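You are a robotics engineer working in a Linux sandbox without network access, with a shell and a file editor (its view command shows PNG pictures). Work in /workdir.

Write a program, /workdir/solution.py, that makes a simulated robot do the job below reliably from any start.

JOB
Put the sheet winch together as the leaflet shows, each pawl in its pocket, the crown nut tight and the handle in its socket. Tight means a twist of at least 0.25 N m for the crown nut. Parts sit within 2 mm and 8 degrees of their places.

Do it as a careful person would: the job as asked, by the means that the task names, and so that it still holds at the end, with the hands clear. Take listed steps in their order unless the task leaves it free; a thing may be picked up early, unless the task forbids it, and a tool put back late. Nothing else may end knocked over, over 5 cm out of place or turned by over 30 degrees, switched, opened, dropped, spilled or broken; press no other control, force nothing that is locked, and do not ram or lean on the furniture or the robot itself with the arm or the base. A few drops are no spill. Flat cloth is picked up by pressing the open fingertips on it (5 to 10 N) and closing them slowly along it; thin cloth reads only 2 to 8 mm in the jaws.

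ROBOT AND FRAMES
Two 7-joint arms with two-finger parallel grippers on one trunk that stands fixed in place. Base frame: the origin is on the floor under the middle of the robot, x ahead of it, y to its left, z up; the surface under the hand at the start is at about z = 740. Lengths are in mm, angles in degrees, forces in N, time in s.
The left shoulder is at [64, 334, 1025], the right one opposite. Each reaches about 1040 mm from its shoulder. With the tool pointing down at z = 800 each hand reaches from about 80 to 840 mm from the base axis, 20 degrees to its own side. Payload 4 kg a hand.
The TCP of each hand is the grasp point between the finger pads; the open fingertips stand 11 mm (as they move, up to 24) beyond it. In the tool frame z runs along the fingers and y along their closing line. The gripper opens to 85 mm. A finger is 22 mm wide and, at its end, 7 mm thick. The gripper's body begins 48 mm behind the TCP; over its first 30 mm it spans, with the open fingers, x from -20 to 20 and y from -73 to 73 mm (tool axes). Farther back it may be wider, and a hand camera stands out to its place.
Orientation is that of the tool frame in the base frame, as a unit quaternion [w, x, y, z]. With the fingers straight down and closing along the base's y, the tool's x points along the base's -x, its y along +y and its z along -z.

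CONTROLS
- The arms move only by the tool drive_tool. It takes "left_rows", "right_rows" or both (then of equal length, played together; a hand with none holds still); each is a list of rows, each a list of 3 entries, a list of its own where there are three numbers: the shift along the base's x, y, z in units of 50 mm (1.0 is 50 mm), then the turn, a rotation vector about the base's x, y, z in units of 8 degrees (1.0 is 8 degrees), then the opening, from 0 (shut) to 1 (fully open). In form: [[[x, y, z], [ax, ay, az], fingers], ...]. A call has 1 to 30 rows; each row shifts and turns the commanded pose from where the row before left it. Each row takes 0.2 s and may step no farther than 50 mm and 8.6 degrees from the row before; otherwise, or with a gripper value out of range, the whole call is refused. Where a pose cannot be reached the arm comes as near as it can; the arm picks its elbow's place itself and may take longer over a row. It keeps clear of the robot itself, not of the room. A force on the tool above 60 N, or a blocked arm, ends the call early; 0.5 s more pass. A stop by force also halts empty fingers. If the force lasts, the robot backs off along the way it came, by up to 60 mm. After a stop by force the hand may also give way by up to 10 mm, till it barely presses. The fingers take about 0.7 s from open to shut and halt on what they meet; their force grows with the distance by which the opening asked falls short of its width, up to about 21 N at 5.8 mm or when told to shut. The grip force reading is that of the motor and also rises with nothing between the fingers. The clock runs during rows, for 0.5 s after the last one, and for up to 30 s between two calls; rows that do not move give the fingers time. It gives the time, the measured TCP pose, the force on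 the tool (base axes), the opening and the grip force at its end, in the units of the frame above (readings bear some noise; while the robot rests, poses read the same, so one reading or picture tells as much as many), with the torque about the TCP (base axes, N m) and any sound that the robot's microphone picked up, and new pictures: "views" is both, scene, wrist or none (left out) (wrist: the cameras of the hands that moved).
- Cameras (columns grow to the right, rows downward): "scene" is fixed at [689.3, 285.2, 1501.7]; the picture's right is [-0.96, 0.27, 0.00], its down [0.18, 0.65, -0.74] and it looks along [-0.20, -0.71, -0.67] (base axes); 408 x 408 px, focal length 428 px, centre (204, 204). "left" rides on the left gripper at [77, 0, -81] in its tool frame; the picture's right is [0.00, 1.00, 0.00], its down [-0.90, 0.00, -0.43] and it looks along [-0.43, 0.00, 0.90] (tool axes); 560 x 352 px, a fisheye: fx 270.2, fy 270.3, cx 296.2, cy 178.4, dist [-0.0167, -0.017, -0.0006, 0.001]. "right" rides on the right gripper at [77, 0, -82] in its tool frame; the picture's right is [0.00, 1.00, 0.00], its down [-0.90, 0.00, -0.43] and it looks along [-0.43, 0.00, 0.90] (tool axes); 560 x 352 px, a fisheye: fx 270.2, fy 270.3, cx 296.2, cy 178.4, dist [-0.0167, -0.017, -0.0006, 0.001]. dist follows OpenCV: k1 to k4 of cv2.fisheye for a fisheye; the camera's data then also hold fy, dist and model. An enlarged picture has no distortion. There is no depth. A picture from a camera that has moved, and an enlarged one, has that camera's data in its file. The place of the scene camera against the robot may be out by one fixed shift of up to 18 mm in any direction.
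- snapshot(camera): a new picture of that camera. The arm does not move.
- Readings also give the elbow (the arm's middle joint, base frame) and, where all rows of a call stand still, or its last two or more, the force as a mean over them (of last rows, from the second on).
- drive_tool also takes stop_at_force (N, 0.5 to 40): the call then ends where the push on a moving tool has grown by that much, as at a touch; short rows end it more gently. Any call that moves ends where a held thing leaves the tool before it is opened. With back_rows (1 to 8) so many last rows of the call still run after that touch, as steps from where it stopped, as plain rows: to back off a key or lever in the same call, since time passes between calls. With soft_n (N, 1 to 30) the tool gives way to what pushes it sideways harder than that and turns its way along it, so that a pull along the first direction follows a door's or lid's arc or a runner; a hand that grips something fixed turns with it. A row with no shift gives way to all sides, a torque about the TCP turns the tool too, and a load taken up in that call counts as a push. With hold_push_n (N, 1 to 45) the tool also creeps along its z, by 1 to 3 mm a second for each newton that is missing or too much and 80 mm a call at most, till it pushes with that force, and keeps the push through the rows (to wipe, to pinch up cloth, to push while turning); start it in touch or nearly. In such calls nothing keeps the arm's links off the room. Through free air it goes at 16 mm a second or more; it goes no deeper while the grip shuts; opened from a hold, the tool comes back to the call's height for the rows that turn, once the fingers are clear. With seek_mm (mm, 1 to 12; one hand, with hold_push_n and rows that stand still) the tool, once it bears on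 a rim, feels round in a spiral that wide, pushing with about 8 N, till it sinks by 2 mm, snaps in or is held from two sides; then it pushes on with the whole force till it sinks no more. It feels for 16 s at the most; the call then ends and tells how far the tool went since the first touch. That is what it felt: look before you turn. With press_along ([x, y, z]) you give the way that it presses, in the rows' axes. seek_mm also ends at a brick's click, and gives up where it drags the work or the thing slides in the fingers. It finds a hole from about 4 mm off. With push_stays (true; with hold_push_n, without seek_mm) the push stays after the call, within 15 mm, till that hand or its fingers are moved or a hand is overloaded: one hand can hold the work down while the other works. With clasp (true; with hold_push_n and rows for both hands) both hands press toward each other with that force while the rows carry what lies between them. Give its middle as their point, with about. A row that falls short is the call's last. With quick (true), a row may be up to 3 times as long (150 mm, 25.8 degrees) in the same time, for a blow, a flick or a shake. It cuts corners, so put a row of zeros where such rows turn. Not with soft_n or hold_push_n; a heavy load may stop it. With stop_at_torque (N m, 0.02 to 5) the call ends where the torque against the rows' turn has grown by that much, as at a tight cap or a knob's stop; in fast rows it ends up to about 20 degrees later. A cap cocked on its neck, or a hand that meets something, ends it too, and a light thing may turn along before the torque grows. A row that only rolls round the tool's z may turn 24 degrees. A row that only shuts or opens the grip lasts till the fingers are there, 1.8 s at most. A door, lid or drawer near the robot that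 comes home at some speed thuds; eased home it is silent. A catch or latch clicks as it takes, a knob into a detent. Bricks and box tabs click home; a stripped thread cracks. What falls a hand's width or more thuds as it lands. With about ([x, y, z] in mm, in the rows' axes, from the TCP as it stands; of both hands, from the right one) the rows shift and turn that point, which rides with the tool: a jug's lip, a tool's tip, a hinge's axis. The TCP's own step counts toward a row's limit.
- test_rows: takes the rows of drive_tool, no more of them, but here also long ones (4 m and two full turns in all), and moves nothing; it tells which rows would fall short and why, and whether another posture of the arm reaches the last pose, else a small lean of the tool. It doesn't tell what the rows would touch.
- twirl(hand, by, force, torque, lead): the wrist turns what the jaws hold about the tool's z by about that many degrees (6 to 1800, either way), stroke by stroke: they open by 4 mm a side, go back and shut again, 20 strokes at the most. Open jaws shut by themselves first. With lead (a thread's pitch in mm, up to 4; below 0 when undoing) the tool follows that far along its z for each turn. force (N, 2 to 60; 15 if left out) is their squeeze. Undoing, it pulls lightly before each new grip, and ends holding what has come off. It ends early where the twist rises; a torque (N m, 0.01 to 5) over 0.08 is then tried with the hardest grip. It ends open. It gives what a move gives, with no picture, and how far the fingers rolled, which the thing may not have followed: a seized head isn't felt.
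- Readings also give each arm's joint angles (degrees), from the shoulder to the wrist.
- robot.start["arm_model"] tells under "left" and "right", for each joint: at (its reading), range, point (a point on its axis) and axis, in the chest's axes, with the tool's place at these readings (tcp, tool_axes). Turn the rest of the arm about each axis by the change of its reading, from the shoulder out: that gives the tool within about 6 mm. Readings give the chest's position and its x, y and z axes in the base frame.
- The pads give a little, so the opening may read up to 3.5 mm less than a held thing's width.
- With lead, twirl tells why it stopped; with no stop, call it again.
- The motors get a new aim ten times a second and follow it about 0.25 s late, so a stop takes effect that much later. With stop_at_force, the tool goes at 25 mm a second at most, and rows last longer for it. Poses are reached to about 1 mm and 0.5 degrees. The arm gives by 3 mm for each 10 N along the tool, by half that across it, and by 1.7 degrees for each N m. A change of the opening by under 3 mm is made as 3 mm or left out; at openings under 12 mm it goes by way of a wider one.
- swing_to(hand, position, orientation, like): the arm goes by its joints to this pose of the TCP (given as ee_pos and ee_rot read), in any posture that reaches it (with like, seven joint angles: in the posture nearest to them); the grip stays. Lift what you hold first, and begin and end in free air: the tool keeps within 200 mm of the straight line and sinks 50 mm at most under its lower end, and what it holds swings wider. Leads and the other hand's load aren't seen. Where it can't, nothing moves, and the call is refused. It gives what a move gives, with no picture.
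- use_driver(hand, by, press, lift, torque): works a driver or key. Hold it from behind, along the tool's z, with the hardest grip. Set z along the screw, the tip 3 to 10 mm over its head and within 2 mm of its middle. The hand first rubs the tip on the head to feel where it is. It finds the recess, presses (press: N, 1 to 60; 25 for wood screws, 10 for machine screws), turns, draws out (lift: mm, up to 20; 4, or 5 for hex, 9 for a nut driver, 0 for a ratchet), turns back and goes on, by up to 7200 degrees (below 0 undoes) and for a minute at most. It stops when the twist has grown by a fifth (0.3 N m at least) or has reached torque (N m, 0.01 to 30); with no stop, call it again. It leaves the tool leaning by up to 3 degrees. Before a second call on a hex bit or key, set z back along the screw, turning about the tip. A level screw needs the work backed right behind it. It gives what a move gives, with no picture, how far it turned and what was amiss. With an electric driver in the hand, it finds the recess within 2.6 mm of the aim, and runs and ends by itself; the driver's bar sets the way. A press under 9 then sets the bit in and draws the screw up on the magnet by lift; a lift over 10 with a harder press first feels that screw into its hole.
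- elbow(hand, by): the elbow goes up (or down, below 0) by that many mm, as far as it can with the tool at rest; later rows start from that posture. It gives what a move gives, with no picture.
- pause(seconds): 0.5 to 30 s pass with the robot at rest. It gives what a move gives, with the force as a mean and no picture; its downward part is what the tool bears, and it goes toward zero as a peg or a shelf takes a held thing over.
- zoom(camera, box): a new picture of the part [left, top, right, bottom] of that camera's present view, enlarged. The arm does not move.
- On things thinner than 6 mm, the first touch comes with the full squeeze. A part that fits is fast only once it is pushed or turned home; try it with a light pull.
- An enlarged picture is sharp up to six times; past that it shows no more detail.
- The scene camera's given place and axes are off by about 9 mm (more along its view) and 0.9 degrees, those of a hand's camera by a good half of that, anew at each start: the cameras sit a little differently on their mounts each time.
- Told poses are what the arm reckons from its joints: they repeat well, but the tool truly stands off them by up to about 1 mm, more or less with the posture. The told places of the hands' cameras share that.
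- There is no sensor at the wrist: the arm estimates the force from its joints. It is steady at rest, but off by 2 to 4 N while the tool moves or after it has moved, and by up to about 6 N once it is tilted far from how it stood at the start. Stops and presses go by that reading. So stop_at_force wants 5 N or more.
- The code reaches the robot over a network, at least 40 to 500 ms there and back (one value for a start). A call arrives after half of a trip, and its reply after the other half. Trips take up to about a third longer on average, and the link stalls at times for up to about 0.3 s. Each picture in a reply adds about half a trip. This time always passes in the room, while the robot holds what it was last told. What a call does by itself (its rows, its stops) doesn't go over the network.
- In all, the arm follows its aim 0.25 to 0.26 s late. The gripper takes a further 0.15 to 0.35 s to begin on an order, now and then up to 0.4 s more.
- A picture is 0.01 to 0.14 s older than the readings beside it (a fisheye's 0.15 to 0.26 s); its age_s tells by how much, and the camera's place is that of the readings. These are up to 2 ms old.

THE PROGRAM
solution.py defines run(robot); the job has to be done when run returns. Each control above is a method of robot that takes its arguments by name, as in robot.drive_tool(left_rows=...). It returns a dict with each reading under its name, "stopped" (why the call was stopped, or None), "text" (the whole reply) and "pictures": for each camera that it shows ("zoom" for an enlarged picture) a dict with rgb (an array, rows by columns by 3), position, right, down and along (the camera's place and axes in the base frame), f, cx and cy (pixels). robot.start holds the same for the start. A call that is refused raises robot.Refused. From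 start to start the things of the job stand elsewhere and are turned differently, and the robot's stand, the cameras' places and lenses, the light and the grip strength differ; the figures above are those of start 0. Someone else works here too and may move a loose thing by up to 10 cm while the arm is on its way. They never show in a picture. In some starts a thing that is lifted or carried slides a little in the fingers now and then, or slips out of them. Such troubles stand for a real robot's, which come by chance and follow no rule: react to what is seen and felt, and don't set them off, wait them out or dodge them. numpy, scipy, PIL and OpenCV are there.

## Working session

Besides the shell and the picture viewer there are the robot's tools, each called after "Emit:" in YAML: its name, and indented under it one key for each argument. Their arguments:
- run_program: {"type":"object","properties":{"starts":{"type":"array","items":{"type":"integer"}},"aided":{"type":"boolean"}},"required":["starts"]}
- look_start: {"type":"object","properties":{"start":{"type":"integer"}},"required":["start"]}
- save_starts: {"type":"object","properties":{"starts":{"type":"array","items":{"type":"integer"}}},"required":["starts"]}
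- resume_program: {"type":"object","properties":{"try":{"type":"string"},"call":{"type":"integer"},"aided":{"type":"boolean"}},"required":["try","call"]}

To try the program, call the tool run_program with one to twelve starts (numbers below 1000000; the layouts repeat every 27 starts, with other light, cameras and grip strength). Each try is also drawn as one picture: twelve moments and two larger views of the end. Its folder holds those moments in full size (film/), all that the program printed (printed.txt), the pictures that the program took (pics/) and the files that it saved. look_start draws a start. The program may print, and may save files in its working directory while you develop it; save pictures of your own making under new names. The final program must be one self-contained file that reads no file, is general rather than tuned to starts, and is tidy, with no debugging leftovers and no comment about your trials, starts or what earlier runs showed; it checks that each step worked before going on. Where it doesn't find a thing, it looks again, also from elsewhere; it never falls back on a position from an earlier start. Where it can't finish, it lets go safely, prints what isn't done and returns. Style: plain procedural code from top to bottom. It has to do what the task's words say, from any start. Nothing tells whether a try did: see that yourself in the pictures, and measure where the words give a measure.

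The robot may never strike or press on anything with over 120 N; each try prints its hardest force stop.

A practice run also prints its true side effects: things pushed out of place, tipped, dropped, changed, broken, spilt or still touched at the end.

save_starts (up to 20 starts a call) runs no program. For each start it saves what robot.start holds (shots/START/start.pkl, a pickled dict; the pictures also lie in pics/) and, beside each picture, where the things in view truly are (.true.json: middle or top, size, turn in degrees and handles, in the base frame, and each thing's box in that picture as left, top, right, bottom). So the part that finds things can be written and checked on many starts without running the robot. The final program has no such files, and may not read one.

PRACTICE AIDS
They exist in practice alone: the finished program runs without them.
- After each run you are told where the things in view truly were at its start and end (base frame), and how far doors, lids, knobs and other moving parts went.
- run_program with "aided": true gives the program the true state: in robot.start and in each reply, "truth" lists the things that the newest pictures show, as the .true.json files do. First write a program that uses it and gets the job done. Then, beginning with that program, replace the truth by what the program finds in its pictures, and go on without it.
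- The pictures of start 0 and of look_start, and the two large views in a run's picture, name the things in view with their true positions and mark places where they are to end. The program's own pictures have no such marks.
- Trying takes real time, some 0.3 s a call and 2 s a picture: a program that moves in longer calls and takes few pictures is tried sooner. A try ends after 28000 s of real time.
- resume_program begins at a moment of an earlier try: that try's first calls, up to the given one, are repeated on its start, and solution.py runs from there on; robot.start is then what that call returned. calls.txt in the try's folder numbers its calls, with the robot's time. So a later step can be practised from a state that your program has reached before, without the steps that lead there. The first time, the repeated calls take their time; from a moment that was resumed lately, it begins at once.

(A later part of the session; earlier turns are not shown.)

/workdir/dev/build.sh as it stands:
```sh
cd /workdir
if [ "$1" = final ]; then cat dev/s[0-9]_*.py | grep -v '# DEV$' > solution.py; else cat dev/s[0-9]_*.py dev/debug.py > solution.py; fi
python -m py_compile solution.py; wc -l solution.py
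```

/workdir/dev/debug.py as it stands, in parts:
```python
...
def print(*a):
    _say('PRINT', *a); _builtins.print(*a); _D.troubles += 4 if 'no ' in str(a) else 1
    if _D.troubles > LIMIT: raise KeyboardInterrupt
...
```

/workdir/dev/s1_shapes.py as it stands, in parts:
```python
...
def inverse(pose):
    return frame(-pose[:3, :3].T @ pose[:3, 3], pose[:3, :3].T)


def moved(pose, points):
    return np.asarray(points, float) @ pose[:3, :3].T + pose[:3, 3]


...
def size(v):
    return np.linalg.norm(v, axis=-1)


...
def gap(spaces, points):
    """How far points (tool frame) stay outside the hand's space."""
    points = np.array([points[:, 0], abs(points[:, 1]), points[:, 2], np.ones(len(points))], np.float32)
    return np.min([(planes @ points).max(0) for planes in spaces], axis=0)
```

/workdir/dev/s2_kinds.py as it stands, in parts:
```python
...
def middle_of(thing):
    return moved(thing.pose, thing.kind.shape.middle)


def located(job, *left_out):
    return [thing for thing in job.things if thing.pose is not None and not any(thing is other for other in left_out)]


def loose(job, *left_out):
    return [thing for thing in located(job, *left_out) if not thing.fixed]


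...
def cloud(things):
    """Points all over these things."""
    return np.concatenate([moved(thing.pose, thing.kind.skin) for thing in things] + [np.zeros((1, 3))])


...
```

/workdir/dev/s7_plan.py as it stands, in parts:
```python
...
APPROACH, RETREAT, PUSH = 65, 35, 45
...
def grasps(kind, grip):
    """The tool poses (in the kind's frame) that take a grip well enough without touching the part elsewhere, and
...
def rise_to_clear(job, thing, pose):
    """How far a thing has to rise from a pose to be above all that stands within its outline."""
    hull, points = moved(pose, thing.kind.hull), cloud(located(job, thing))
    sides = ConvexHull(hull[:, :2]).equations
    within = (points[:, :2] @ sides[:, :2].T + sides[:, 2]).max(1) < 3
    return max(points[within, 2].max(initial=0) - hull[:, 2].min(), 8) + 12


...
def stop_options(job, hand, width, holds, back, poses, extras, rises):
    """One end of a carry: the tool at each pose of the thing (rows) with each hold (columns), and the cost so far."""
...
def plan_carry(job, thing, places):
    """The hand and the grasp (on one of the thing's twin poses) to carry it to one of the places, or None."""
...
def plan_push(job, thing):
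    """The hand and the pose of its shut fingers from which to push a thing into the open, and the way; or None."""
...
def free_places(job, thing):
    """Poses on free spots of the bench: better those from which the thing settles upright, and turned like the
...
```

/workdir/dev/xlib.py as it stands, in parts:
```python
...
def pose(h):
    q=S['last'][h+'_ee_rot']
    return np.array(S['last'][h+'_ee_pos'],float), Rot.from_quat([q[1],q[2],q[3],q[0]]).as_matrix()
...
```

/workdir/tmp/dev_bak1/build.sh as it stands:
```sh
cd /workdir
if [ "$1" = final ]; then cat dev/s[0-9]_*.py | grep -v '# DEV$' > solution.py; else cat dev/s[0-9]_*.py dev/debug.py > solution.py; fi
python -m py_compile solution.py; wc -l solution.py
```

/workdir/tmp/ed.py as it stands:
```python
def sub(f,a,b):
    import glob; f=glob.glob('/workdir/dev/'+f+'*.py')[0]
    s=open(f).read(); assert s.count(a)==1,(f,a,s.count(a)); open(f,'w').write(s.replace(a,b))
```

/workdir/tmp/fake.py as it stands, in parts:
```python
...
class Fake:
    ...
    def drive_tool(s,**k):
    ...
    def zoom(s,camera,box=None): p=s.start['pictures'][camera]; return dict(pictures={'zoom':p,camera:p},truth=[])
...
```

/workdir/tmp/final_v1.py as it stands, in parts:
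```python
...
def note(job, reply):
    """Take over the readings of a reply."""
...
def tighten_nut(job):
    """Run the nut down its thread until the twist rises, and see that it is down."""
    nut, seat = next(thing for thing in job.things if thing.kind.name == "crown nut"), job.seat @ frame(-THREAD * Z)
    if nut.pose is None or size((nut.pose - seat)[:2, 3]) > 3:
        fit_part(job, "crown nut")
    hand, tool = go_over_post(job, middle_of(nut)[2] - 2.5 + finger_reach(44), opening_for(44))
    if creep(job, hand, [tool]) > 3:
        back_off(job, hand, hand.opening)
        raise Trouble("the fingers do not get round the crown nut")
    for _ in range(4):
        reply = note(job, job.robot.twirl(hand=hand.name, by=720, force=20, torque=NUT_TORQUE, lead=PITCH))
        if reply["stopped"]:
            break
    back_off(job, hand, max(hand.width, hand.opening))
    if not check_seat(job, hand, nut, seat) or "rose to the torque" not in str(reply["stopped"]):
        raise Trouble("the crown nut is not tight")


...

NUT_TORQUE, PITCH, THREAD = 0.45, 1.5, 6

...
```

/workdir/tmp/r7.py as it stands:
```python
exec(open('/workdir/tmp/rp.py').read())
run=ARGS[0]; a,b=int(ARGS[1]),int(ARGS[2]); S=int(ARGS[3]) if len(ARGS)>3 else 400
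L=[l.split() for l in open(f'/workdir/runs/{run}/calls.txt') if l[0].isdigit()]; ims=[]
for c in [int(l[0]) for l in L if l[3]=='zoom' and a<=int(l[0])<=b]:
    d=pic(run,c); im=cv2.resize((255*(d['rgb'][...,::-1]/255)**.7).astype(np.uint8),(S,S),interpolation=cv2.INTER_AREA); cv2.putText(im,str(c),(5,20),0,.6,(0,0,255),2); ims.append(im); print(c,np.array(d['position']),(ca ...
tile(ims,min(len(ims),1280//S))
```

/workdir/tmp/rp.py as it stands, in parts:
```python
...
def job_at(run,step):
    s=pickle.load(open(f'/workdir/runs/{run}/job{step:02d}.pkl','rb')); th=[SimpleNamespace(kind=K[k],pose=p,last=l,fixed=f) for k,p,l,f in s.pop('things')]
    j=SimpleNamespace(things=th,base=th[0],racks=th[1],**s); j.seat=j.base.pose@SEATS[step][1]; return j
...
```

View /workdir/tmp/m.png

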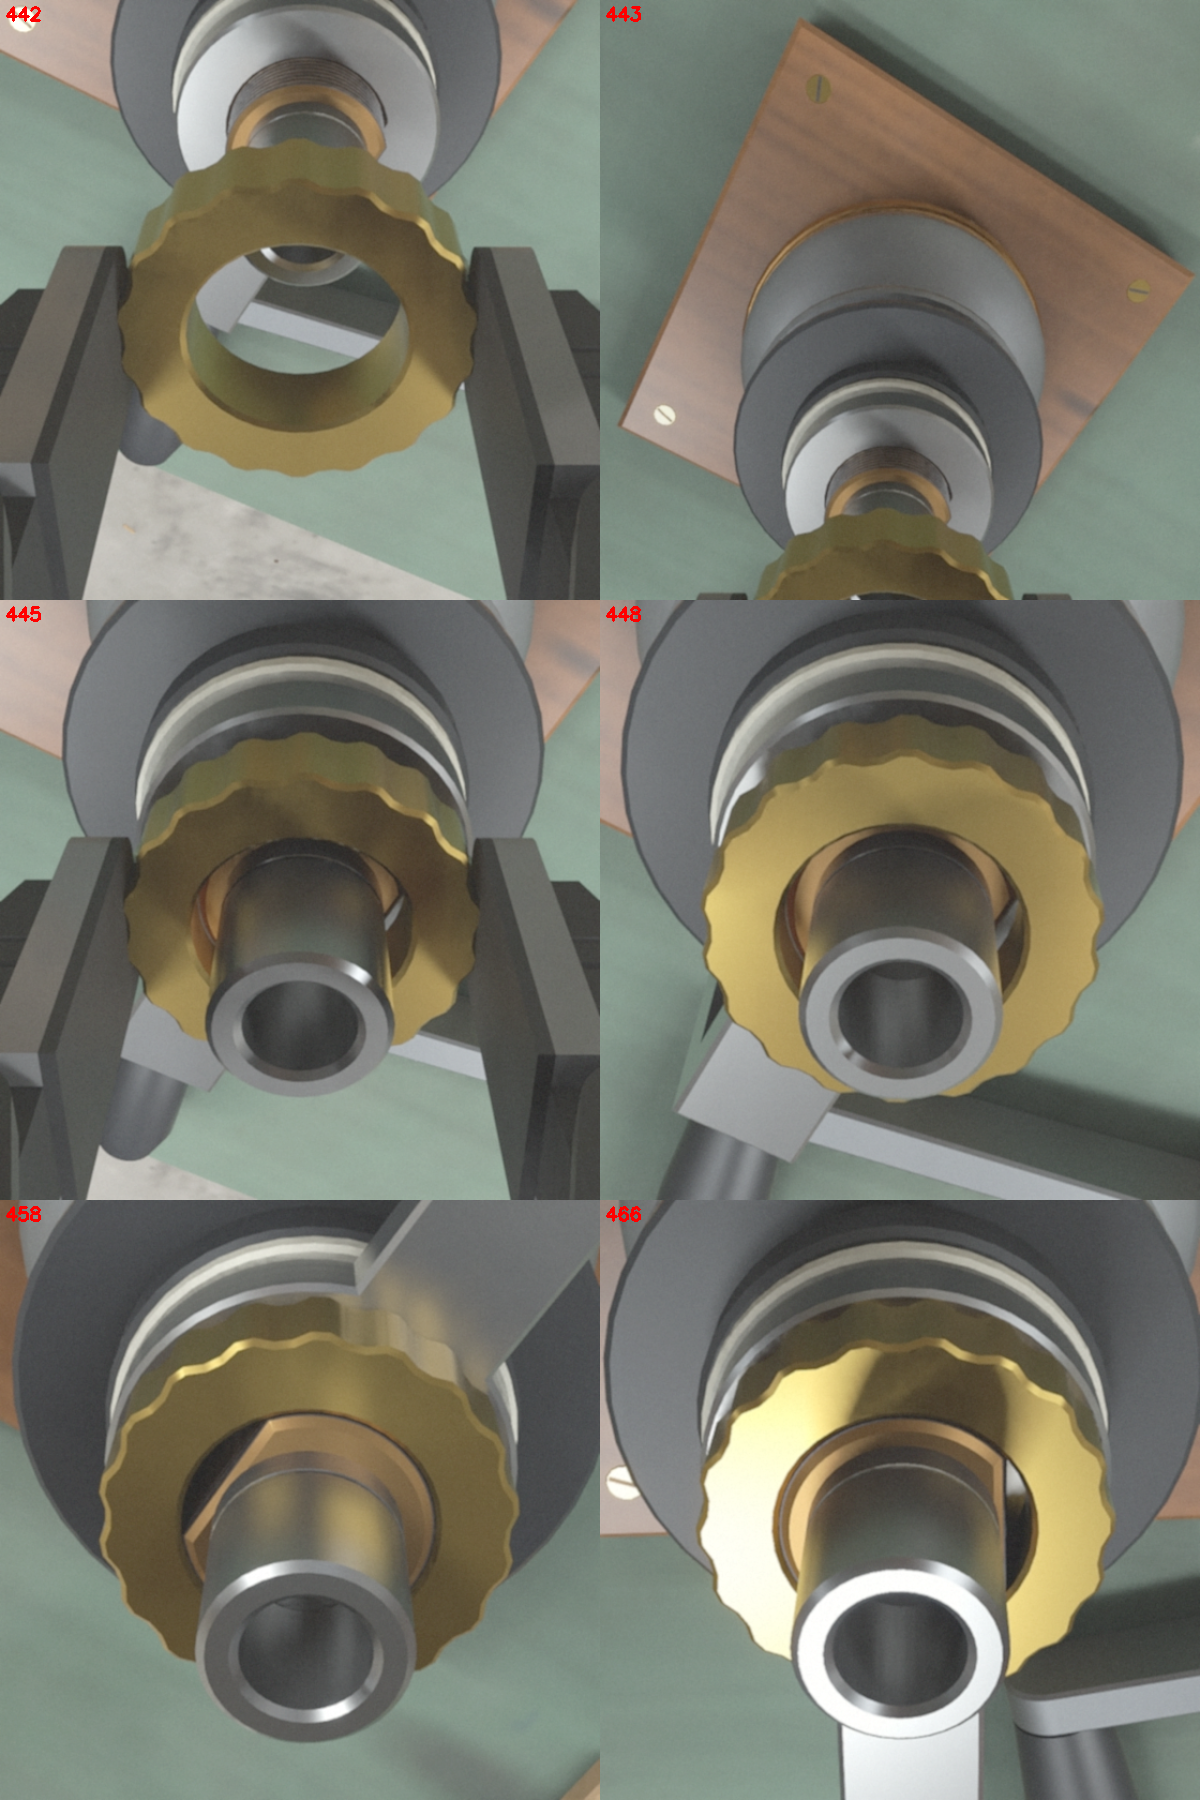

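```bash
cd /workdir && cat runs/029_start140/pics/$(ls runs/029_start140/pics | grep json | tail -8 | head -1) | head -c 700; echo; head -5 runs/029_start140/calls.txt; cat > solution.py <<'EOF'
def run(robot):
    s = robot.start
    hand = min(("left", "right"), key=lambda h: s[h + "_ee_pos"][2])
    print(hand, s[hand + "_ee_pos"], s[hand + "_joint angles"])
    for k in range(6):
        r = robot.twirl(hand=hand, by=720, force=20, torque=0.45, lead=1.5)
        print(k, r["t"], r[hand + "_ee_pos"], r[hand + "_gripper_width"], "|", r["stopped"], "|", [l for l in r["text"].split("\n") if not l.startswith(("left", "right", "chest", "t:"))])
        robot.zoom(camera=hand, box=[196, 130, 396, 330])
EOF
```

```text
{"position": [577.4, -268.9, 862.4], "right": [-0.9794, -0.1923, 0.0618], "down": [-0.0619, 0.5767, 0.8146], "along": [-0.1922, 0.794, -0.5768], "f": 525.5, "cx": 248.4, "cy": 413.9, "age_s": 0.191}
1 0.4 s test_rows
2 7.0 s drive_tool
3 8.4 s drive_tool
4 8.6 s test_rows
5 15.2 s drive_tool
```

Emit:
resume_program:
  try: "029_start140"
  call: 451

```text
start 140: the program ran to its end; ended at 1264 s after 12 calls; force stops 0; side effects: none; picture: runs/030_start140/film.png
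truly, at the start (base frame, mm): pawl middle [476.0, 185.0, 747.0], turned 157.0 degrees; pawl middle [554.0, 113.0, 747.0], turned -163.0 degrees; pawl middle [563.0, 210.0, 747.0], turned -110.0 degrees; pawl middle [777.0, 402.0, 747.0], turned 7.0 degrees; winch spindle middle [770.0, -180.0, 796.0], turned -90.0 degrees; thrust washer middle [760.0, 333.0, 759.0], turned -92.0 degrees; roller bearing middle [498.0, 251.0, 751.0], turned -10.0 degrees; bearing spacer middle [655.0, 139.0, 745.0], turned 122.0 degrees; roller bearing middle [815.0, 20.0, 751.0], turned 71.0 degrees; winch drum middle [553.0, 368.0, 768.0], turned 74.0 degrees; wide-bore jaw middle [480.0, 100.0, 748.0], turned 165.0 degrees; stripper ring middle [539.0, -310.0, 745.0], turned 8.0 degrees; crown jaw middle [598.0, -429.0, 747.0], turned -143.0 degrees; nylon washer middle [760.0, 245.0, 759.0], turned -90.0 degrees; feeder arm middle [757.0, -75.0, 745.0], turned -33.0 degrees; winch handle middle [516.0, -136.0, 754.0], turned 101.0 degrees
truly, at the end (base frame, mm): pawl middle [626.0, -7.0, 776.0], turned 134.0 degrees; pawl middle [673.0, -6.0, 776.0], turned 46.0 degrees; pawl middle [674.0, -53.0, 776.0], turned -45.0 degrees; pawl middle [626.0, -54.0, 776.0], turned -135.0 degrees; winch spindle middle [650.0, -30.0, 860.0], turned -49.0 degrees; thrust washer middle [650.0, -30.0, 783.0], turned 137.0 degrees; roller bearing middle [650.0, -30.0, 828.0], turned 137.0 degrees; bearing spacer middle [650.0, -30.0, 812.0], turned 148.0 degrees; winch drum middle [651.0, -30.0, 802.0], turned 106.0 degrees; wide-bore jaw middle [650.0, -29.0, 839.0], turned 150.0 degrees; stripper ring middle [650.0, -30.0, 841.0], turned 80.0 degrees; crown jaw middle [650.0, -30.0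, 854.0], turned -153.0 degrees; nylon washer middle [650.0, -30.0, 863.0], turned -119.0 degrees; feeder arm middle [638.0, -30.0, 857.0], turned -92.0 degrees; winch handle middle [516.0, -136.0, 754.0], turned 101.0 degrees; crown nut middle [650.0, -30.0, 880.0], turned -12.0 degrees
right [650.2, -30.1, 905.5] [27.5, 56.4, 2.5, 41.3, -2.3, 82.4, 4.5]
0 918.6 [650.5, -30.1, 903.7] 63.9 | None | ['fingers rolled: 720.0', 'strokes: 6']
1 980.8 [650.1, -30.4, 901.0] 63.6 | None | ['fingers rolled: 720.0', 'strokes: 6']
2 1050.7 [650.3, -30.5, 901.7] 65.3 | None | ['fingers rolled: 536.0', 'strokes: 8']
3 1118.5 [650.2, -29.9, 900.5] 64.3 | None | ['fingers rolled: 428.0', 'strokes: 8']
4 1191.3 [650.0, -30.2, 900.2] 64.3 | None | ['fingers rolled: 631.0', 'strokes: 8']
5 1263.5 [649.9, -30.1, 900.2] 63.9 | None | ['fingers rolled: 710.0', 'strokes: 6']
```

```bash
cd /workdir && cat > solution.py <<'EOF'
def run(robot):
    s = robot.start
    hand = min(("left", "right"), key=lambda h: s[h + "_ee_pos"][2])
    for k in (0.38, 0.38, 0.32):
        r = robot.twirl(hand=hand, by=720, force=20, torque=k, lead=1.5)
        print(k, r["t"], r[hand + "_ee_pos"], r[hand + "_gripper_width"], "|", r["stopped"], "|", [l for l in r["text"].split("\n") if not l.startswith(("left", "right", "chest", "t:"))])
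    r = robot.drive_tool(**{hand + "_rows": [[[0, 0, 0], [0, 0, 0], 0]] * 6})
    print(r[hand + "_moment"], r[hand + "_grip_force"], r[hand + "_gripper_width"], r[hand + "_joint angles"])
    for k in range(16):
        r = robot.drive_tool(**{hand + "_rows": [[[0, 0, 0], [0, 0, -0.25], 0], [[0, 0, 0], [0, 0, 0], 0]]})
        print(r[hand + "_moment"][2], end=" ")
    r = robot.drive_tool(**{hand + "_rows": [[[0, 0, 0], [0, 0, 0], 0.7]] * 6})
    print("open", r[hand + "_moment"])
EOF
```

```text
(no output)
```

Emit:
resume_program:
  try: "029_start140"
  call: 455

```text
start 140: the program ran to its end; ended at 1292 s after 21 calls; force stops 0; side effects: none; picture: runs/031_start140/film.png
truly, at the start (base frame, mm): pawl middle [476.0, 185.0, 747.0], turned 157.0 degrees; pawl middle [554.0, 113.0, 747.0], turned -163.0 degrees; pawl middle [563.0, 210.0, 747.0], turned -110.0 degrees; pawl middle [777.0, 402.0, 747.0], turned 7.0 degrees; winch spindle middle [770.0, -180.0, 796.0], turned -90.0 degrees; thrust washer middle [760.0, 333.0, 759.0], turned -92.0 degrees; roller bearing middle [498.0, 251.0, 751.0], turned -10.0 degrees; bearing spacer middle [655.0, 139.0, 745.0], turned 122.0 degrees; roller bearing middle [815.0, 20.0, 751.0], turned 71.0 degrees; winch drum middle [553.0, 368.0, 768.0], turned 74.0 degrees; wide-bore jaw middle [480.0, 100.0, 748.0], turned 165.0 degrees; stripper ring middle [539.0, -310.0, 745.0], turned 8.0 degrees; crown jaw middle [598.0, -429.0, 747.0], turned -143.0 degrees; nylon washer middle [760.0, 245.0, 759.0], turned -90.0 degrees; feeder arm middle [757.0, -75.0, 745.0], turned -33.0 degrees; winch handle middle [516.0, -136.0, 754.0], turned 101.0 degrees
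truly, at the end (base frame, mm): winch spindle middle [650.0, -30.0, 860.0], turned -49.0 degrees; winch drum middle [651.0, -30.0, 802.0], turned 106.0 degrees; wide-bore jaw middle [650.0, -29.0, 839.0], turned 150.0 degrees; stripper ring middle [650.0, -30.0, 841.0], turned 80.0 degrees; crown jaw middle [650.0, -30.0, 854.0], turned -153.0 degrees; nylon washer middle [650.0, -30.0, 863.0], turned -119.0 degrees; feeder arm middle [638.0, -30.0, 857.0], turned -92.0 degrees; winch handle middle [516.0, -136.0, 754.0], turned 101.0 degrees; crown nut middle [650.0, -30.0, 880.0], turned -13.0 degrees; sheet winch leaflet middle [980.0, -135.0, 873.0], turned -86.0 degrees
0.38 1178.6 [651.4, -30.7, 901.4] 63.9 | None | ['fingers rolled: 240.0', 'strokes: 7']
0.38 1244.1 [650.1, -30.2, 901.8] 63.6 | the twist at the wrist rose to the torque asked for | ['fingers rolled: 510.0', 'strokes: 6', 'stopped: the twist at the wrist rose to the torque asked for']
0.32 1272.0 [650.4, -30.1, 901.5] 64.9 | the twist at the wrist rose to the torque asked for | ['fingers rolled: 140.0', 'strokes: 4', 'stopped: the twist at the wrist rose to the torque asked for']
[-0.28, -0.24, 0.29] 20.7 43.2 [25.2, 58.4, -4.7, 38.1, 3.6, 85.0, 0.1]
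0.59 0.58 0.56 0.52 0.56 0.48 0.43 0.36 0.27 0.19 0.06 0.13 0.33 0.57 0.61 0.51 open [-0.13, -0.13, 0.18]
```

```bash
cd /workdir && cat > tmp/e.py <<'EOF'
exec(open('/workdir/tmp/ed.py').read())
sub('s8','''    """Run the nut down its thread until the twist rises, and see that it is down."""
''','''    """Run the nut down its thread until the twist rises, and see that it is down. The pads may slip round it short of
    the highest twist, so the later tries ask for less, though still for more than is needed."""
''')
sub('s8','''    for _ in range(4):
        reply = note(job, job.robot.twirl(hand=hand.name, by=720, force=20, torque=NUT_TORQUE, lead=PITCH))''','''    for torque in NUT_TORQUES:
        reply = note(job, job.robot.twirl(hand=hand.name, by=720, force=20, torque=torque, lead=PITCH))''')
sub('s8','NUT_TORQUE, PITCH, THREAD = 0.45, 1.5, 6','NUT_TORQUES, PITCH, THREAD = (0.45, 0.45, 0.45, 0.38, 0.32, 0.32), 1.5, 6')
EOF
python tmp/e.py; sh dev/build.sh final; grep -n '.\{121,\}' solution.py; python tmp/lint.py | grep -v shadows; diff solution.py tmp/final_v1.py; cp solution.py tmp/final_v2.py; python -c "print([(s,s%27) for s in (135,137,140,143,149,154,163,165,168,171,174,177,180,183,185,187,193,199)])"
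```

```text
1833 solution.py
unused globals {'run'}
1742,1743c1742
<     """Run the nut down its thread until the twist rises, and see that it is down. The pads may slip round it short of
<     the highest twist, so the later tries ask for less, though still for more than is needed."""
---
>     """Run the nut down its thread until the twist rises, and see that it is down."""
1751,1752c1750,1751
<     for torque in NUT_TORQUES:
<         reply = note(job, job.robot.twirl(hand=hand.name, by=720, force=20, torque=torque, lead=PITCH))
---
>     for _ in range(4):
>         reply = note(job, job.robot.twirl(hand=hand.name, by=720, force=20, torque=NUT_TORQUE, lead=PITCH))
1795c1794
< NUT_TORQUES, PITCH, THREAD = (0.45, 0.45, 0.45, 0.38, 0.32, 0.32), 1.5, 6
---
> NUT_TORQUE, PITCH, THREAD = 0.45, 1.5, 6
[(135, 0), (137, 2), (140, 5), (143, 8), (149, 14), (154, 19), (163, 1), (165, 3), (168, 6), (171, 9), (174, 12), (177, 15), (180, 18), (183, 21), (185, 23), (187, 25), (193, 4), (199, 10)]
```

Emit:
run_program:
  starts: [163,165,168,171,174,177]

```text
start 163: the program ran to its end; ended at 1049 s after 448 calls; force stops 0; side effects: none; picture: runs/032_start163/film.png
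truly, at the start (base frame, mm): pawl middle [434.0, 299.0, 747.0], turned 104.0 degrees; pawl middle [333.0, 653.0, 747.0], turned 150.0 degrees; pawl middle [658.0, 605.0, 747.0], turned -58.0 degrees; pawl middle [503.0, 731.0, 747.0], turned -126.0 degrees; winch spindle middle [707.0, 453.0, 796.0], turned -45.0 degrees; thrust washer middle [340.0, 801.0, 759.0], turned -43.0 degrees; roller bearing middle [290.0, 584.0, 751.0], turned -106.0 degrees; bearing spacer middle [288.0, 473.0, 745.0], turned -88.0 degrees; roller bearing middle [601.0, 386.0, 751.0], turned -171.0 degrees; winch drum middle [159.0, 688.0, 768.0], turned -162.0 degrees; wide-bore jaw middle [405.0, 405.0, 748.0], turned -68.0 degrees; stripper ring middle [682.0, 170.0, 745.0], turned -4.0 degrees; crown jaw middle [561.0, 292.0, 747.0], turned 19.0 degrees; nylon washer middle [400.0, 746.0, 759.0], turned -45.0 degrees; feeder arm middle [380.0, 546.0, 745.0], turned -158.0 degrees; winch handle middle [770.0, 390.0, 758.0], turned -8.0 degrees
truly, at the end (base frame, mm): pawl middle [549.0, 474.0, 776.0], turned 0.0 degrees; pawl middle [482.0, 473.0, 776.0], turned -180.0 degrees; pawl middle [516.0, 507.0, 776.0], turned 91.0 degrees; pawl middle [517.0, 440.0, 776.0], turned -90.0 degrees; winch spindle middle [516.0, 474.0, 860.0], turned 46.0 degrees; thrust washer middle [516.0, 474.0, 783.0], turned 90.0 degrees; roller bearing middle [516.0, 474.0, 828.0], turned 131.0 degrees; bearing spacer middle [516.0, 474.0, 812.0], turned -108.0 degrees; roller bearing middle [516.0, 474.0, 796.0], turned -17.0 degrees; winch drum middle [516.0, 474.0, 802.0], turned 81.0 degrees; wide-bore jaw middle [517.0, 474.0, 839.0], turned -14.0 degrees; stripper ring middle [517.0,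 473.0, 841.0], turned 29.0 degrees; crown jaw middle [516.0, 474.0, 854.0], turned -13.0 degrees; nylon washer middle [516.0, 474.0, 863.0], turned -81.0 degrees; feeder arm middle [508.0, 465.0, 857.0], turned -46.0 degrees; winch handle middle [571.0, 419.0, 936.0], turned -45.0 degrees
Trying again: the nylon washer was not gripped
The winch is together.

start 165: the program ran to its end; ended at 1148 s after 443 calls; force stops 0; side effects: none; picture: runs/032_start165/film.png
truly, at the start (base frame, mm): pawl middle [634.0, 4.0, 747.0], turned -179.0 degrees; pawl middle [580.0, -11.0, 747.0], turned -128.0 degrees; pawl middle [663.0, 187.0, 747.0], turned -130.0 degrees; pawl middle [660.0, 116.0, 747.0], turned 140.0 degrees; winch spindle middle [770.0, -280.0, 796.0], turned -90.0 degrees; thrust washer middle [760.0, 224.0, 759.0], turned -89.0 degrees; roller bearing middle [494.0, 28.0, 751.0], turned -165.0 degrees; bearing spacer middle [784.0, -187.0, 745.0], turned -32.0 degrees; roller bearing middle [540.0, -167.0, 751.0], turned -86.0 degrees; winch drum middle [648.0, 298.0, 768.0], turned 103.0 degrees; wide-bore jaw middle [497.0, -264.0, 748.0], turned -75.0 degrees; stripper ring middle [496.0, -483.0, 745.0], turned 170.0 degrees; crown jaw middle [665.0, -310.0, 747.0], turned -90.0 degrees; nylon washer middle [760.0, 145.0, 759.0], turned -90.0 degrees; feeder arm middle [793.0, -81.0, 745.0], turned -146.0 degrees; winch handle middle [590.0, -277.0, 754.0], turned -117.0 degrees
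truly, at the end (base frame, mm): pawl middle [673.0, -107.0, 776.0], turned 45.0 degrees; pawl middle [674.0, -153.0, 776.0], turned -44.0 degrees; pawl middle [627.0, -154.0, 776.0], turned -135.0 degrees; pawl middle [626.0, -107.0, 776.0], turned 135.0 degrees; winch spindle middle [650.0, -130.0, 860.0], turned -51.0 degrees; thrust washer middle [650.0, -130.0, 783.0], turned -6.0 degrees; roller bearing middle [650.0, -130.0, 828.0], turned -10.0 degrees; bearing spacer middle [650.0, -130.0, 812.0], turned -26.0 degrees; roller bearing middle [650.0, -130.0, 796.0], turned -104.0 degrees; winch drum middle [650.0, -130.0, 802.0], turned 147.0 degrees; wide-bore jaw middle [650.0, -130.0, 839.0], turned -16.0 degrees; stripper ring middle [651.0, -130.0, 841.0], turned -109.0 degrees; crown jaw middle [650.0, -130.0, 854.0], turned -77.0 degrees; nylon washer middle [650.0, -130.0, 863.0], turned -121.0 degrees; feeder arm middle [638.0, -130.0, 857.0], turned -94.0 degrees; winch handle middle [652.0, -208.0, 937.0], turned -88.0 degrees
The winch is together.

start 168: the program ran to its end; ended at 1122 s after 499 calls; force stops 0; side effects: none; picture: runs/032_start168/film.png
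truly, at the start (base frame, mm): pawl middle [548.0, 75.0, 747.0], turned 66.0 degrees; pawl middle [664.0, 218.0, 747.0], turned -74.0 degrees; pawl middle [599.0, 112.0, 747.0], turned -98.0 degrees; pawl middle [562.0, 210.0, 747.0], turned 22.0 degrees; winch spindle middle [770.0, -180.0, 796.0], turned -90.0 degrees; thrust washer middle [760.0, 330.0, 759.0], turned -90.0 degrees; roller bearing middle [482.0, 204.0, 751.0], turned 65.0 degrees; bearing spacer middle [600.0, -134.0, 745.0], turned 123.0 degrees; roller bearing middle [870.0, 292.0, 751.0], turned -40.0 degrees; winch drum middle [632.0, 354.0, 768.0], turned 123.0 degrees; wide-bore jaw middle [897.0, -333.0, 748.0], turned 108.0 degrees; stripper ring middle [644.0, -244.0, 745.0], turned -167.0 degrees; crown jaw middle [500.0, -236.0, 747.0], turned -161.0 degrees; nylon washer middle [758.0, 242.0, 759.0], turned -94.0 degrees; feeder arm middle [762.0, -25.0, 745.0], turned 33.0 degrees; winch handle middle [637.0, -302.0, 784.0], turned 82.0 degrees
truly, at the end (base frame, mm): pawl middle [674.0, -53.0, 776.0], turned -45.0 degrees; pawl middle [627.0, -54.0, 776.0], turned -135.0 degrees; pawl middle [674.0, -7.0, 776.0], turned 45.0 degrees; pawl middle [626.0, -7.0, 776.0], turned 135.0 degrees; winch spindle middle [650.0, -30.0, 860.0], turned -71.0 degrees; thrust washer middle [650.0, -30.0, 783.0], turned -136.0 degrees; roller bearing middle [650.0, -30.0, 796.0], turned -105.0 degrees; bearing spacer middle [649.0, -30.0, 812.0], turned -98.0 degrees; roller bearing middle [650.0, -29.0, 828.0], turned -90.0 degrees; winch drum middle [650.0, -29.0, 802.0], turned 128.0 degrees; wide-bore jaw middle [650.0, -30.0, 839.0], turned -180.0 degrees; stripper ring middle [650.0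, -30.0, 841.0], turned 169.0 degrees; crown jaw middle [650.0, -30.0, 854.0], turned -63.0 degrees; nylon washer middle [651.0, -30.0, 863.0], turned -123.0 degrees; feeder arm middle [638.0, -30.0, 857.0], turned -91.0 degrees; winch handle middle [651.0, -108.0, 937.0], turned -90.0 degrees
Trying again: the pawl slipped out of the fingers
The winch is together.

start 171: the program ran to its end; ended at 1095 s after 698 calls; force stops 0; side effects: none; picture: runs/032_start171/film.png
truly, at the start (base frame, mm): pawl middle [543.0, -92.0, 747.0], turned 109.0 degrees; pawl middle [591.0, 133.0, 747.0], turned -58.0 degrees; pawl middle [683.0, 208.0, 747.0], turned -70.0 degrees; pawl middle [672.0, 141.0, 747.0], turned 140.0 degrees; winch spindle middle [770.0, -180.0, 796.0], turned -90.0 degrees; thrust washer middle [763.0, 332.0, 759.0], turned -87.0 degrees; roller bearing middle [854.0, -20.0, 751.0], turned -144.0 degrees; bearing spacer middle [616.0, 304.0, 745.0], turned -58.0 degrees; roller bearing middle [540.0, 248.0, 751.0], turned -160.0 degrees; winch drum middle [939.0, 284.0, 768.0], turned 54.0 degrees; wide-bore jaw middle [524.0, -18.0, 748.0], turned -111.0 degrees; stripper ring middle [559.0, -260.0, 745.0], turned -144.0 degrees; crown jaw middle [672.0, -148.0, 747.0], turned -69.0 degrees; nylon washer middle [766.0, 245.0, 759.0], turned -90.0 degrees; feeder arm middle [727.0, -26.0, 755.0], turned 22.0 degrees; winch handle middle [765.0, -373.0, 758.0], turned 51.0 degrees
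truly, at the end (base frame, mm): pawl middle [674.0, -53.0, 776.0], turned -44.0 degrees; pawl middle [626.0, -7.0, 776.0], turned 134.0 degrees; pawl middle [626.0, -54.0, 776.0], turned -135.0 degrees; pawl middle [674.0, -6.0, 776.0], turned 45.0 degrees; winch spindle middle [650.0, -30.0, 860.0], turned -58.0 degrees; thrust washer middle [650.0, -30.0, 783.0], turned 135.0 degrees; roller bearing middle [650.0, -30.0, 796.0], turned 164.0 degrees; bearing spacer middle [650.0, -30.0, 812.0], turned -153.0 degrees; roller bearing middle [650.0, -30.0, 828.0], turned 14.0 degrees; winch drum middle [650.0, -30.0, 802.0], turned -71.0 degrees; wide-bore jaw middle [650.0, -30.0, 839.0], turned -165.0 degrees; stripper ring middle [650.0, -30.0, 841.0], turned -80.0 degrees; crown jaw middle [650.0, -30.0, 854.0], turned 30.0 degrees; nylon washer middle [650.0, -30.0, 863.0], turned 77.0 degrees; feeder arm middle [727.0, -26.0, 755.0], turned 22.0 degrees; winch handle middle [765.0, -373.0, 758.0], turned 51.0 degrees
Trying again: the nylon washer slipped out of the fingers
Trying again: the nylon washer is not where it was
Trying again: there is no way to take hold of the feeder arm
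Trying again: there is no way to take hold of the feeder arm
Trying again: there is no way to take hold of the feeder arm
Trying again: there is no way to take hold of the feeder arm
Trying again: there is no way to take hold of the feeder arm
Trying again: there is no way to take hold of the feeder arm
Trying again: there is no way to take hold of the feeder arm
Trying again: there is no way to take hold of the feeder arm
Trying again: there is no way to take hold of the feeder arm
Trying again: there is no way to take hold of the feeder arm
Not done: fit the feeder arm, fit the crown nut, fit the handle

start 174: the program ran to its end; ended at 1141 s after 479 calls; force stops 0; side effects: none; picture: runs/032_start174/film.png
truly, at the start (base frame, mm): pawl middle [529.0, 212.0, 747.0], turned 98.0 degrees; pawl middle [842.0, 282.0, 747.0], turned -163.0 degrees; pawl middle [501.0, 301.0, 747.0], turned 142.0 degrees; pawl middle [616.0, 405.0, 747.0], turned 126.0 degrees; winch spindle middle [770.0, -180.0, 796.0], turned -90.0 degrees; thrust washer middle [760.0, 330.0, 759.0], turned -90.0 degrees; roller bearing middle [538.0, -72.0, 751.0], turned -61.0 degrees; bearing spacer middle [521.0, 401.0, 745.0], turned -9.0 degrees; roller bearing middle [786.0, 66.0, 751.0], turned 161.0 degrees; winch drum middle [627.0, 300.0, 768.0], turned -96.0 degrees; wide-bore jaw middle [602.0, -454.0, 748.0], turned -71.0 degrees; stripper ring middle [498.0, -247.0, 745.0], turned -150.0 degrees; crown jaw middle [621.0, -239.0, 747.0], turned 74.0 degrees; nylon washer middle [766.0, 240.0, 759.0], turned -87.0 degrees; feeder arm middle [578.0, 96.0, 745.0], turned -180.0 degrees; winch handle middle [763.0, -361.0, 782.0], turned -9.0 degrees
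truly, at the end (base frame, mm): pawl middle [673.0, -6.0, 776.0], turned 45.0 degrees; pawl middle [674.0, -53.0, 776.0], turned -45.0 degrees; pawl middle [626.0, -7.0, 776.0], turned 135.0 degrees; pawl middle [626.0, -55.0, 776.0], turned -135.0 degrees; winch spindle middle [650.0, -30.0, 860.0], turned -60.0 degrees; thrust washer middle [650.0, -30.0, 783.0], turned -137.0 degrees; roller bearing middle [650.0, -30.0, 796.0], turned -171.0 degrees; bearing spacer middle [650.0, -29.0, 812.0], turned -149.0 degrees; roller bearing middle [650.0, -30.0, 828.0], turned 135.0 degrees; winch drum middle [650.0, -30.0, 802.0], turned 38.0 degrees; wide-bore jaw middle [650.0, -30.0, 839.0], turned -31.0 degrees; stripper ring middle [650.0, -30.0, 841.0], turned -79.0 degrees; crown jaw middle [650.0, -30.0, 854.0], turned 49.0 degrees; nylon washer middle [650.0, -30.0, 863.0], turned -129.0 degrees; feeder arm middle [638.0, -30.0, 857.0], turned -90.0 degrees; winch handle middle [651.0, -108.0, 936.0], turned -89.0 degrees
The winch is together.

start 177: the program ran to its end; ended at 1417 s after 609 calls; force stops 0; side effects: none; picture: runs/032_start177/film.png
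truly, at the start (base frame, mm): pawl middle [491.0, -150.0, 747.0], turned -178.0 degrees; pawl middle [477.0, 43.0, 747.0], turned -150.0 degrees; pawl middle [512.0, 161.0, 747.0], turned 17.0 degrees; pawl middle [547.0, 3.0, 747.0], turned 175.0 degrees; winch spindle middle [770.0, -280.0, 796.0], turned -90.0 degrees; thrust washer middle [760.0, 230.0, 759.0], turned -90.0 degrees; roller bearing middle [490.0, -40.0, 751.0], turned 63.0 degrees; bearing spacer middle [655.0, 322.0, 745.0], turned 162.0 degrees; roller bearing middle [746.0, -37.0, 751.0], turned -137.0 degrees; winch drum middle [536.0, 269.0, 768.0], turned -34.0 degrees; wide-bore jaw middle [613.0, -449.0, 748.0], turned -15.0 degrees; stripper ring middle [491.0, -440.0, 745.0], turned -25.0 degrees; crown jaw middle [611.0, -279.0, 747.0], turned -110.0 degrees; nylon washer middle [760.0, 140.0, 759.0], turned -92.0 degrees; feeder arm middle [624.0, 37.0, 745.0], turned 92.0 degrees; winch handle middle [830.0, -592.0, 754.0], turned 62.0 degrees
truly, at the end (base frame, mm): pawl middle [673.0, -153.0, 776.0], turned -45.0 degrees; pawl middle [627.0, -155.0, 776.0], turned -135.0 degrees; pawl middle [626.0, -106.0, 776.0], turned 135.0 degrees; pawl middle [673.0, -107.0, 776.0], turned 45.0 degrees; winch spindle middle [650.0, -130.0, 860.0], turned -67.0 degrees; thrust washer middle [650.0, -130.0, 783.0], turned -13.0 degrees; roller bearing middle [650.0, -130.0, 828.0], turned 21.0 degrees; bearing spacer middle [650.0, -130.0, 812.0], turned 51.0 degrees; roller bearing middle [650.0, -130.0, 796.0], turned -42.0 degrees; winch drum middle [650.0, -129.0, 802.0], turned 4.0 degrees; wide-bore jaw middle [650.0, -130.0, 839.0], turned 47.0 degrees; stripper ring middle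 [650.0, -130.0, 841.0], turned 16.0 degrees; crown jaw middle [650.0, -130.0, 854.0], turned -100.0 degrees; nylon washer middle [650.0, -130.0, 863.0], turned -145.0 degrees; feeder arm middle [638.0, -130.0, 857.0], turned -92.0 degrees; winch handle middle [650.0, -208.0, 937.0], turned -90.0 degrees
Trying again: the pawl slipped out of the fingers
Trying again: the pawl was not gripped
Trying again: the roller bearing slipped out of the fingers
Trying again: the wide-bore jaw slipped out of the fingers
Trying again: the feeder arm slipped out of the fingers
Trying again: the handle slipped out of the fingers
The winch is together.
```

```bash
cd /workdir && export OMP_NUM_THREADS=1 && awk '$4=="zoom"{printf "%s ",$1}' runs/032_start171/calls.txt | cut -c1-2000; echo; ls -d runs/*start9 runs/*start36; for r in 015_start36 019_start36; do grep -n 'feeder' runs/$r/log.txt | cut -c1-220; done; cat tmp/t7.py; python - <<'EOF'
import cv2
im=cv2.imread('/workdir/runs/032_start171/film.png'); cv2.imwrite('/workdir/tmp/m.png',cv2.resize(im[600:,120:520],None,fx=2,fy=2,interpolation=cv2.INTER_CUBIC))
EOF
```

```text
9 10 11 12 15 19 22 26 27 28 29 30 31 34 35 36 37 38 39 42 43 44 45 46 47 50 51 52 53 54 55 60 63 66 70 71 72 73 74 75 78 79 80 81 82 83 86 87 88 89 90 91 94 95 96 97 98 99 102 108 109 113 120 124 127 130 137 138 142 146 149 152 155 162 163 167 170 173 176 182 188 189 193 198 202 206 209 215 216 218 221 227 234 235 236 239 242 246 252 253 256 259 266 269 273 278 284 285 287 290 293 300 301 304 307 311 318 319 320 323 326 329 335 336 338 341 346 352 353 355 358 361 367 368 370 373 378 386 389 392 395 398 399 400 401 402 403 406 407 408 409 410 411 414 415 416 417 418 419 422 423 424 425 426 427 433 434 435 436 437 438 441 442 443 444 445 446 449 450 451 452 453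 454 457 458 459 460 461 462 474 477 480 483 491 492 494 497 500 501 502 503 504 505 508 509 510 511 512 513 516 517 518 519 520 521 524 525 526 527 528 529 535 536 537 538 539 540 543 544 545 546 547 548 551 552 553 554 555 556 559 560 561 562 563 564 567 568 569 570 571 572 575 576 577 578 579 580 583 584 585 586 587 588 591 592 593 594 595 596 601 602 603 604 605 606 609 610 611 612 613 614 617 618 619 620 621 622 625 626 627 628 629 630 633 634 635 636 637 638 641 642 643 644 645 646 649 650 651 652 653 654 657 658 659 660 661 662 667 668 669 670 671 672 675 676 677 678 679 680 683 684 685 686 687 688 691 692 693 694 695 696 

runs/004_start9
runs/005_start9
runs/015_start36
runs/019_start36
28: 327 c99 t119 found feeder arm [726.2 -26.1 754.3] up [-0.1  0.   1. ] 0.43 1
34: 343 c99 t119 NO PLAN feeder arm False
50: 414 c127 t216 NO PLAN feeder arm False
65: 471 c152 t276 NO PLAN feeder arm False
79: 521 c176 t333 ASIDE feeder arm right cost 20.16 w 70.0 lean 7 16 hold [-10.1   0.   27.7] at [732.5 -20.6 782.6] to [557.1 139.5 753.4] [-0.3  0.1  1. ]
80: 526 c179 t340 v020 pick feeder arm 0.7 [ 0.2  0.2 -0.6] [ 0.3 -0.3 -0. ]
82: 541 c185 t359 v021 held feeder arm 0.58 [ 0.3  0.3 -0.1] [-0.2 -0.1 -0.2]
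89: 566 c201 t391 review feeder arm [572.7 147.1 744.2] up [-0.4 -0.   0.9] 0.5 0
94: 641 c210 t435 review feeder arm [572.4 147.3 744. ] up [-0.4  0.   0.9] 0.43 0
100: 715 c222 t487 review feeder arm [571.9 146.7 744.3] up [-0.4 -0.   0.9] 0.38 0
112: 846 c289 t569 review feeder arm [572.  147.1 744. ] up [-0.4 -0.   0.9] 0.46 0
124: 875 c302 t603 review feeder arm [572.4 147.3 744.1] up [-0.4  0.   0.9] 0.42 0
135:1001 c368 t681 review feeder arm [572.  147.2 744.1] up [-0.4 -0.   0.9] 0.44 0
194:1254 c470 t958 review feeder arm [572.5 147.3 744.5] up [-0.4 -0.   0.9] 0.56 0
256:1503 c570 t1209 STEP 14 feeder arm
257:1503 c570 t1209 plan feeder arm left cost 3.36 w 18.0 lean 12 9 hold [27.4  0.  34.2] at [589.8 156.7 783.6] to [649.6 -29.2 864.6] [-0. -0.  1.]
258:1509 c573 t1215 v059 pick feeder arm 0.59 [ 0.3  0.3 -0.8] [-0.4 -0.3 -0.3]
260:1529 c580 t1235 v060 held feeder arm 0.58 [ 0.6 -0.2  0.7] [-0.4 -0.3  0.3]
264:1540 c585 t1247 v061 seat feeder arm 0.58 [ 0.2 -0.1  0.7] [ 0.7 -1.9 -0.6]
exec(open('/workdir/dev/meas.py').read()); import os; os.chdir('/workdir/tmp'); exec(open('/workdir/dev/debug.py').read()); _D.log=sys.stdout
K=make_kinds()
def world(n):
    if '_' in str(n):
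        s=pickle.load(open(sorted(glob.glob(f'/workdir/runs/{n}/job00.pkl'))[-1],'rb')); th=[SimpleNamespace(kind=K[k],pose=p,last=l,fixed=f) for k,p,l,f in s.pop('things')]
        return SimpleNamespace(things=th,base=th[0],racks=th[1],**s)
    n=int(n)
    st=pickle.load(open(f'/workdir/shots/{n%27}/start.pkl','rb'))
    things=[SimpleNamespace(kind=K[k],pose=p,last=None,fixed=i<3) for i,(k,p) in enumerate(pickle.load(open(f'/workdir/tmp/world_{n}.pkl','rb')))]
    job=SimpleNamespace(hands=[make_hand(st,h) for h in('left','right')],things=things,base=things[0],table=740.,chance=np.random.default_rng(0)); note(job,st)
    for h in job.hands: h.calibrated=True
    return job
if __name__=='__main__':
    job=world(int(sys.argv[1])); k=K['pawl']
    for g in k.grips[:2]:
      holds,c=grasps(k,g)
      seat=job.base.pose@SEATS[int(sys.argv[2])][1]; pts=cloud([job.base]); sp=hand_space(g.width,g.width+10,65)
      for h,cc in zip(holds,c):
        t=seat@h
        rooms=np.array([gap([p],moved(inverse(t),pts)).min() for p in sp])
        if rooms[:12].min()>float(sys.argv[3]):
            print(g.width,'z',h[:3,2].round(2),'x',h[:3,0].round(1),'at',h[:3,3],'c%.1f'%cc,'rooms',rooms.round(0).clip(-20,20).astype(int),*['%s %.1f/%d'%(H.name[0],np.min([spare(H,q) for q in (t,t@BACK)]),np.min([spare(H,q) for q in (t,t@BACK)],0).argmin()) for H in job.hands])
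```

View /workdir/tmp/m.png

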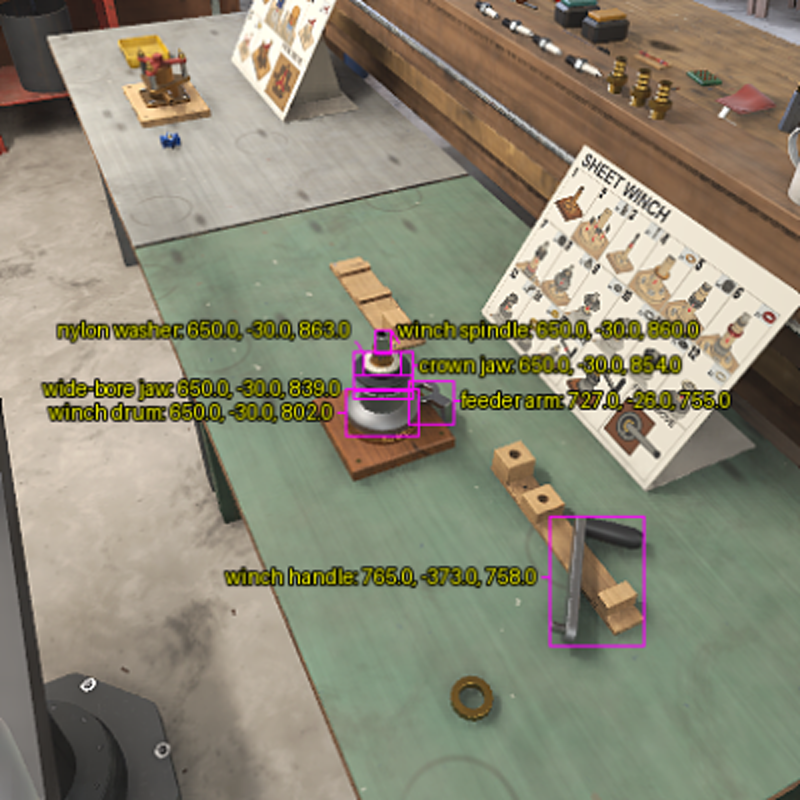

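```bash
cd /workdir && export OMP_NUM_THREADS=1 && cat > tmp/t16.py <<'EOF'
exec(open('/workdir/tmp/rp.py').read())
job=job_at('019_start36',0)
t=next(t for t in loose(job) if t.kind.name=='feeder arm')
print(inverse(job.base.pose)@t.pose, [(o.kind.name,moved(inverse(job.base.pose),middle_of(o))) for o in located(job) if size(middle_of(o)-middle_of(t))<300])
for k in range(2):
    P=free_places(job,t); b=plan_carry(job,t,P)
print(plan_push(job,t))
pts=cloud(located(job,t))
for g in t.kind.grips:
    holds,c=grasps(t.kind,g)
    for h in job.hands:
        e=stop_options(job,h,g.width,holds,APPROACH,t.pose[None],0,rise_to_clear(job,t,t.pose)); ok=np.flatnonzero(np.isfinite(e.cost[0]))
        if len(ok):
            R=np.array([[gap([p],moved(inverse(e.tools[0,k]),pts[size(pts-middle_of(t))<330])).min() for p in e.space] for k in ok[:400]]); k=R.min(1).argmax()
            print(g.point,g.line,g.width,h.name,len(holds),len(ok),'best',R[k].round(0).clip(-20,20).astype(int),e.tools[0,ok[k],:3,2])
EOF
python tmp/t16.py; python tmp/r7.py 032_start171 15 22 420 >/dev/null
```

```text
[[-0.4 -0.9 -0.  71.9]
 [ 0.9 -0.4  0.1 15. ]
 [-0.1  0.   1.  22.4]
 [ 0.   0.   0.   1. ]] [('base', array([ 0.,  0., 72.])), ('racks', array([110. ,   0. ,  19.2])), ('pawl', array([-106.8,  -61.6,    7.5])), ('pawl', array([-59. , 162.7,   7.6])), ('pawl', array([ 22. , 170.7,   7.6])), ('pawl', array([ 33.1, 238. ,   7.6])), ('spindle', array([ 119.8, -150.1,   56.9])), ('roller bearing', array([203.4,   9.9,  11.3])), ('wide-bore jaw', array([-126.1,   12.2,    8.2])), ('stripper ring', array([ -91.1, -229.5,    5.6])), ('crown jaw', array([  21.7, -118.1,    7.6])), ('nylon washer', array([116.2, 274.7,  19.3])), ('feeder arm', array([76.6,  3.2, 15.1]))]
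   2 c0 t0 NO PLAN feeder arm False
   4 c0 t0 NO PLAN feeder arm False
None
[0.  0.  4.5] [0. 1. 0.] 46.0 left 2224 455 best [-6 -1 -1 -1 11 15 20 17 17 12 12 19] [ 0.2 -0.5 -0.8]
[0.  0.  4.5] [0.4 0.9 0. ] 46.0 left 1682 450 best [-6 -3  9  9 15 20 20 15 16 16 15 17] [-0.  -0.6 -0.8]
[0.  0.  4.5] [0.4 0.9 0. ] 46.0 right 1682 349 best [-6 -3 -2  0 10 13 18  1 10  1  3 10] [ 0.1  0.8 -0.6]
[0.  0.  4.5] [-0.4  0.9  0. ] 46.0 left 1686 358 best [-4  0  2 -2  7 10 16 20 19 13  9 18] [ 0.1 -0.2 -1. ]
[0.  0.  4.5] [-0.4  0.9  0. ] 46.0 right 1686 278 best [-6 -5 -9 -5  5  9  4 14 14 15  8 10] [ 0.6 -0.6 -0.4]
[0.  0.  4.5] [0.7 0.7 0. ] 46.0 right 744 118 best [-3 -2 14  8 12  9 20  9  9  8  9 18] [ 0.1  0.  -1. ]
[0.  0.  4.5] [-0.7  0.7  0. ] 46.0 left 678 57 best [-3  0 12  6 10  7  7 20 20 16  9 18] [ 0.1 -0.1 -1. ]
[0.  0.  4.5] [-0.7  0.7  0. ] 46.0 right 678 169 best [-3  0 12  6 10  7  7 20 20 16  9 18] [ 0.1 -0.1 -1. ]
[-35.    0.    4.5] [0. 1. 0.] 18.0 left 1128 167 best [ 6  6  4  1 10 13  5 17 17 14  9  9 20] [ 0.3 -0.8 -0.4]
[-12.    0.    4.5] [1. 0. 0.] 70.0 left 2156 457 best [ 2  7 15 20 20  9 -1 20 20 20  8 17] [ 0.1 -0.1 -1. ]
[-12.    0.    4.5] [1. 0. 0.] 70.0 right 2156 203 best [ 2  7 17 20 20 11  1 20 20 20  8 17] [ 0.1 -0.1 -1. ]
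```

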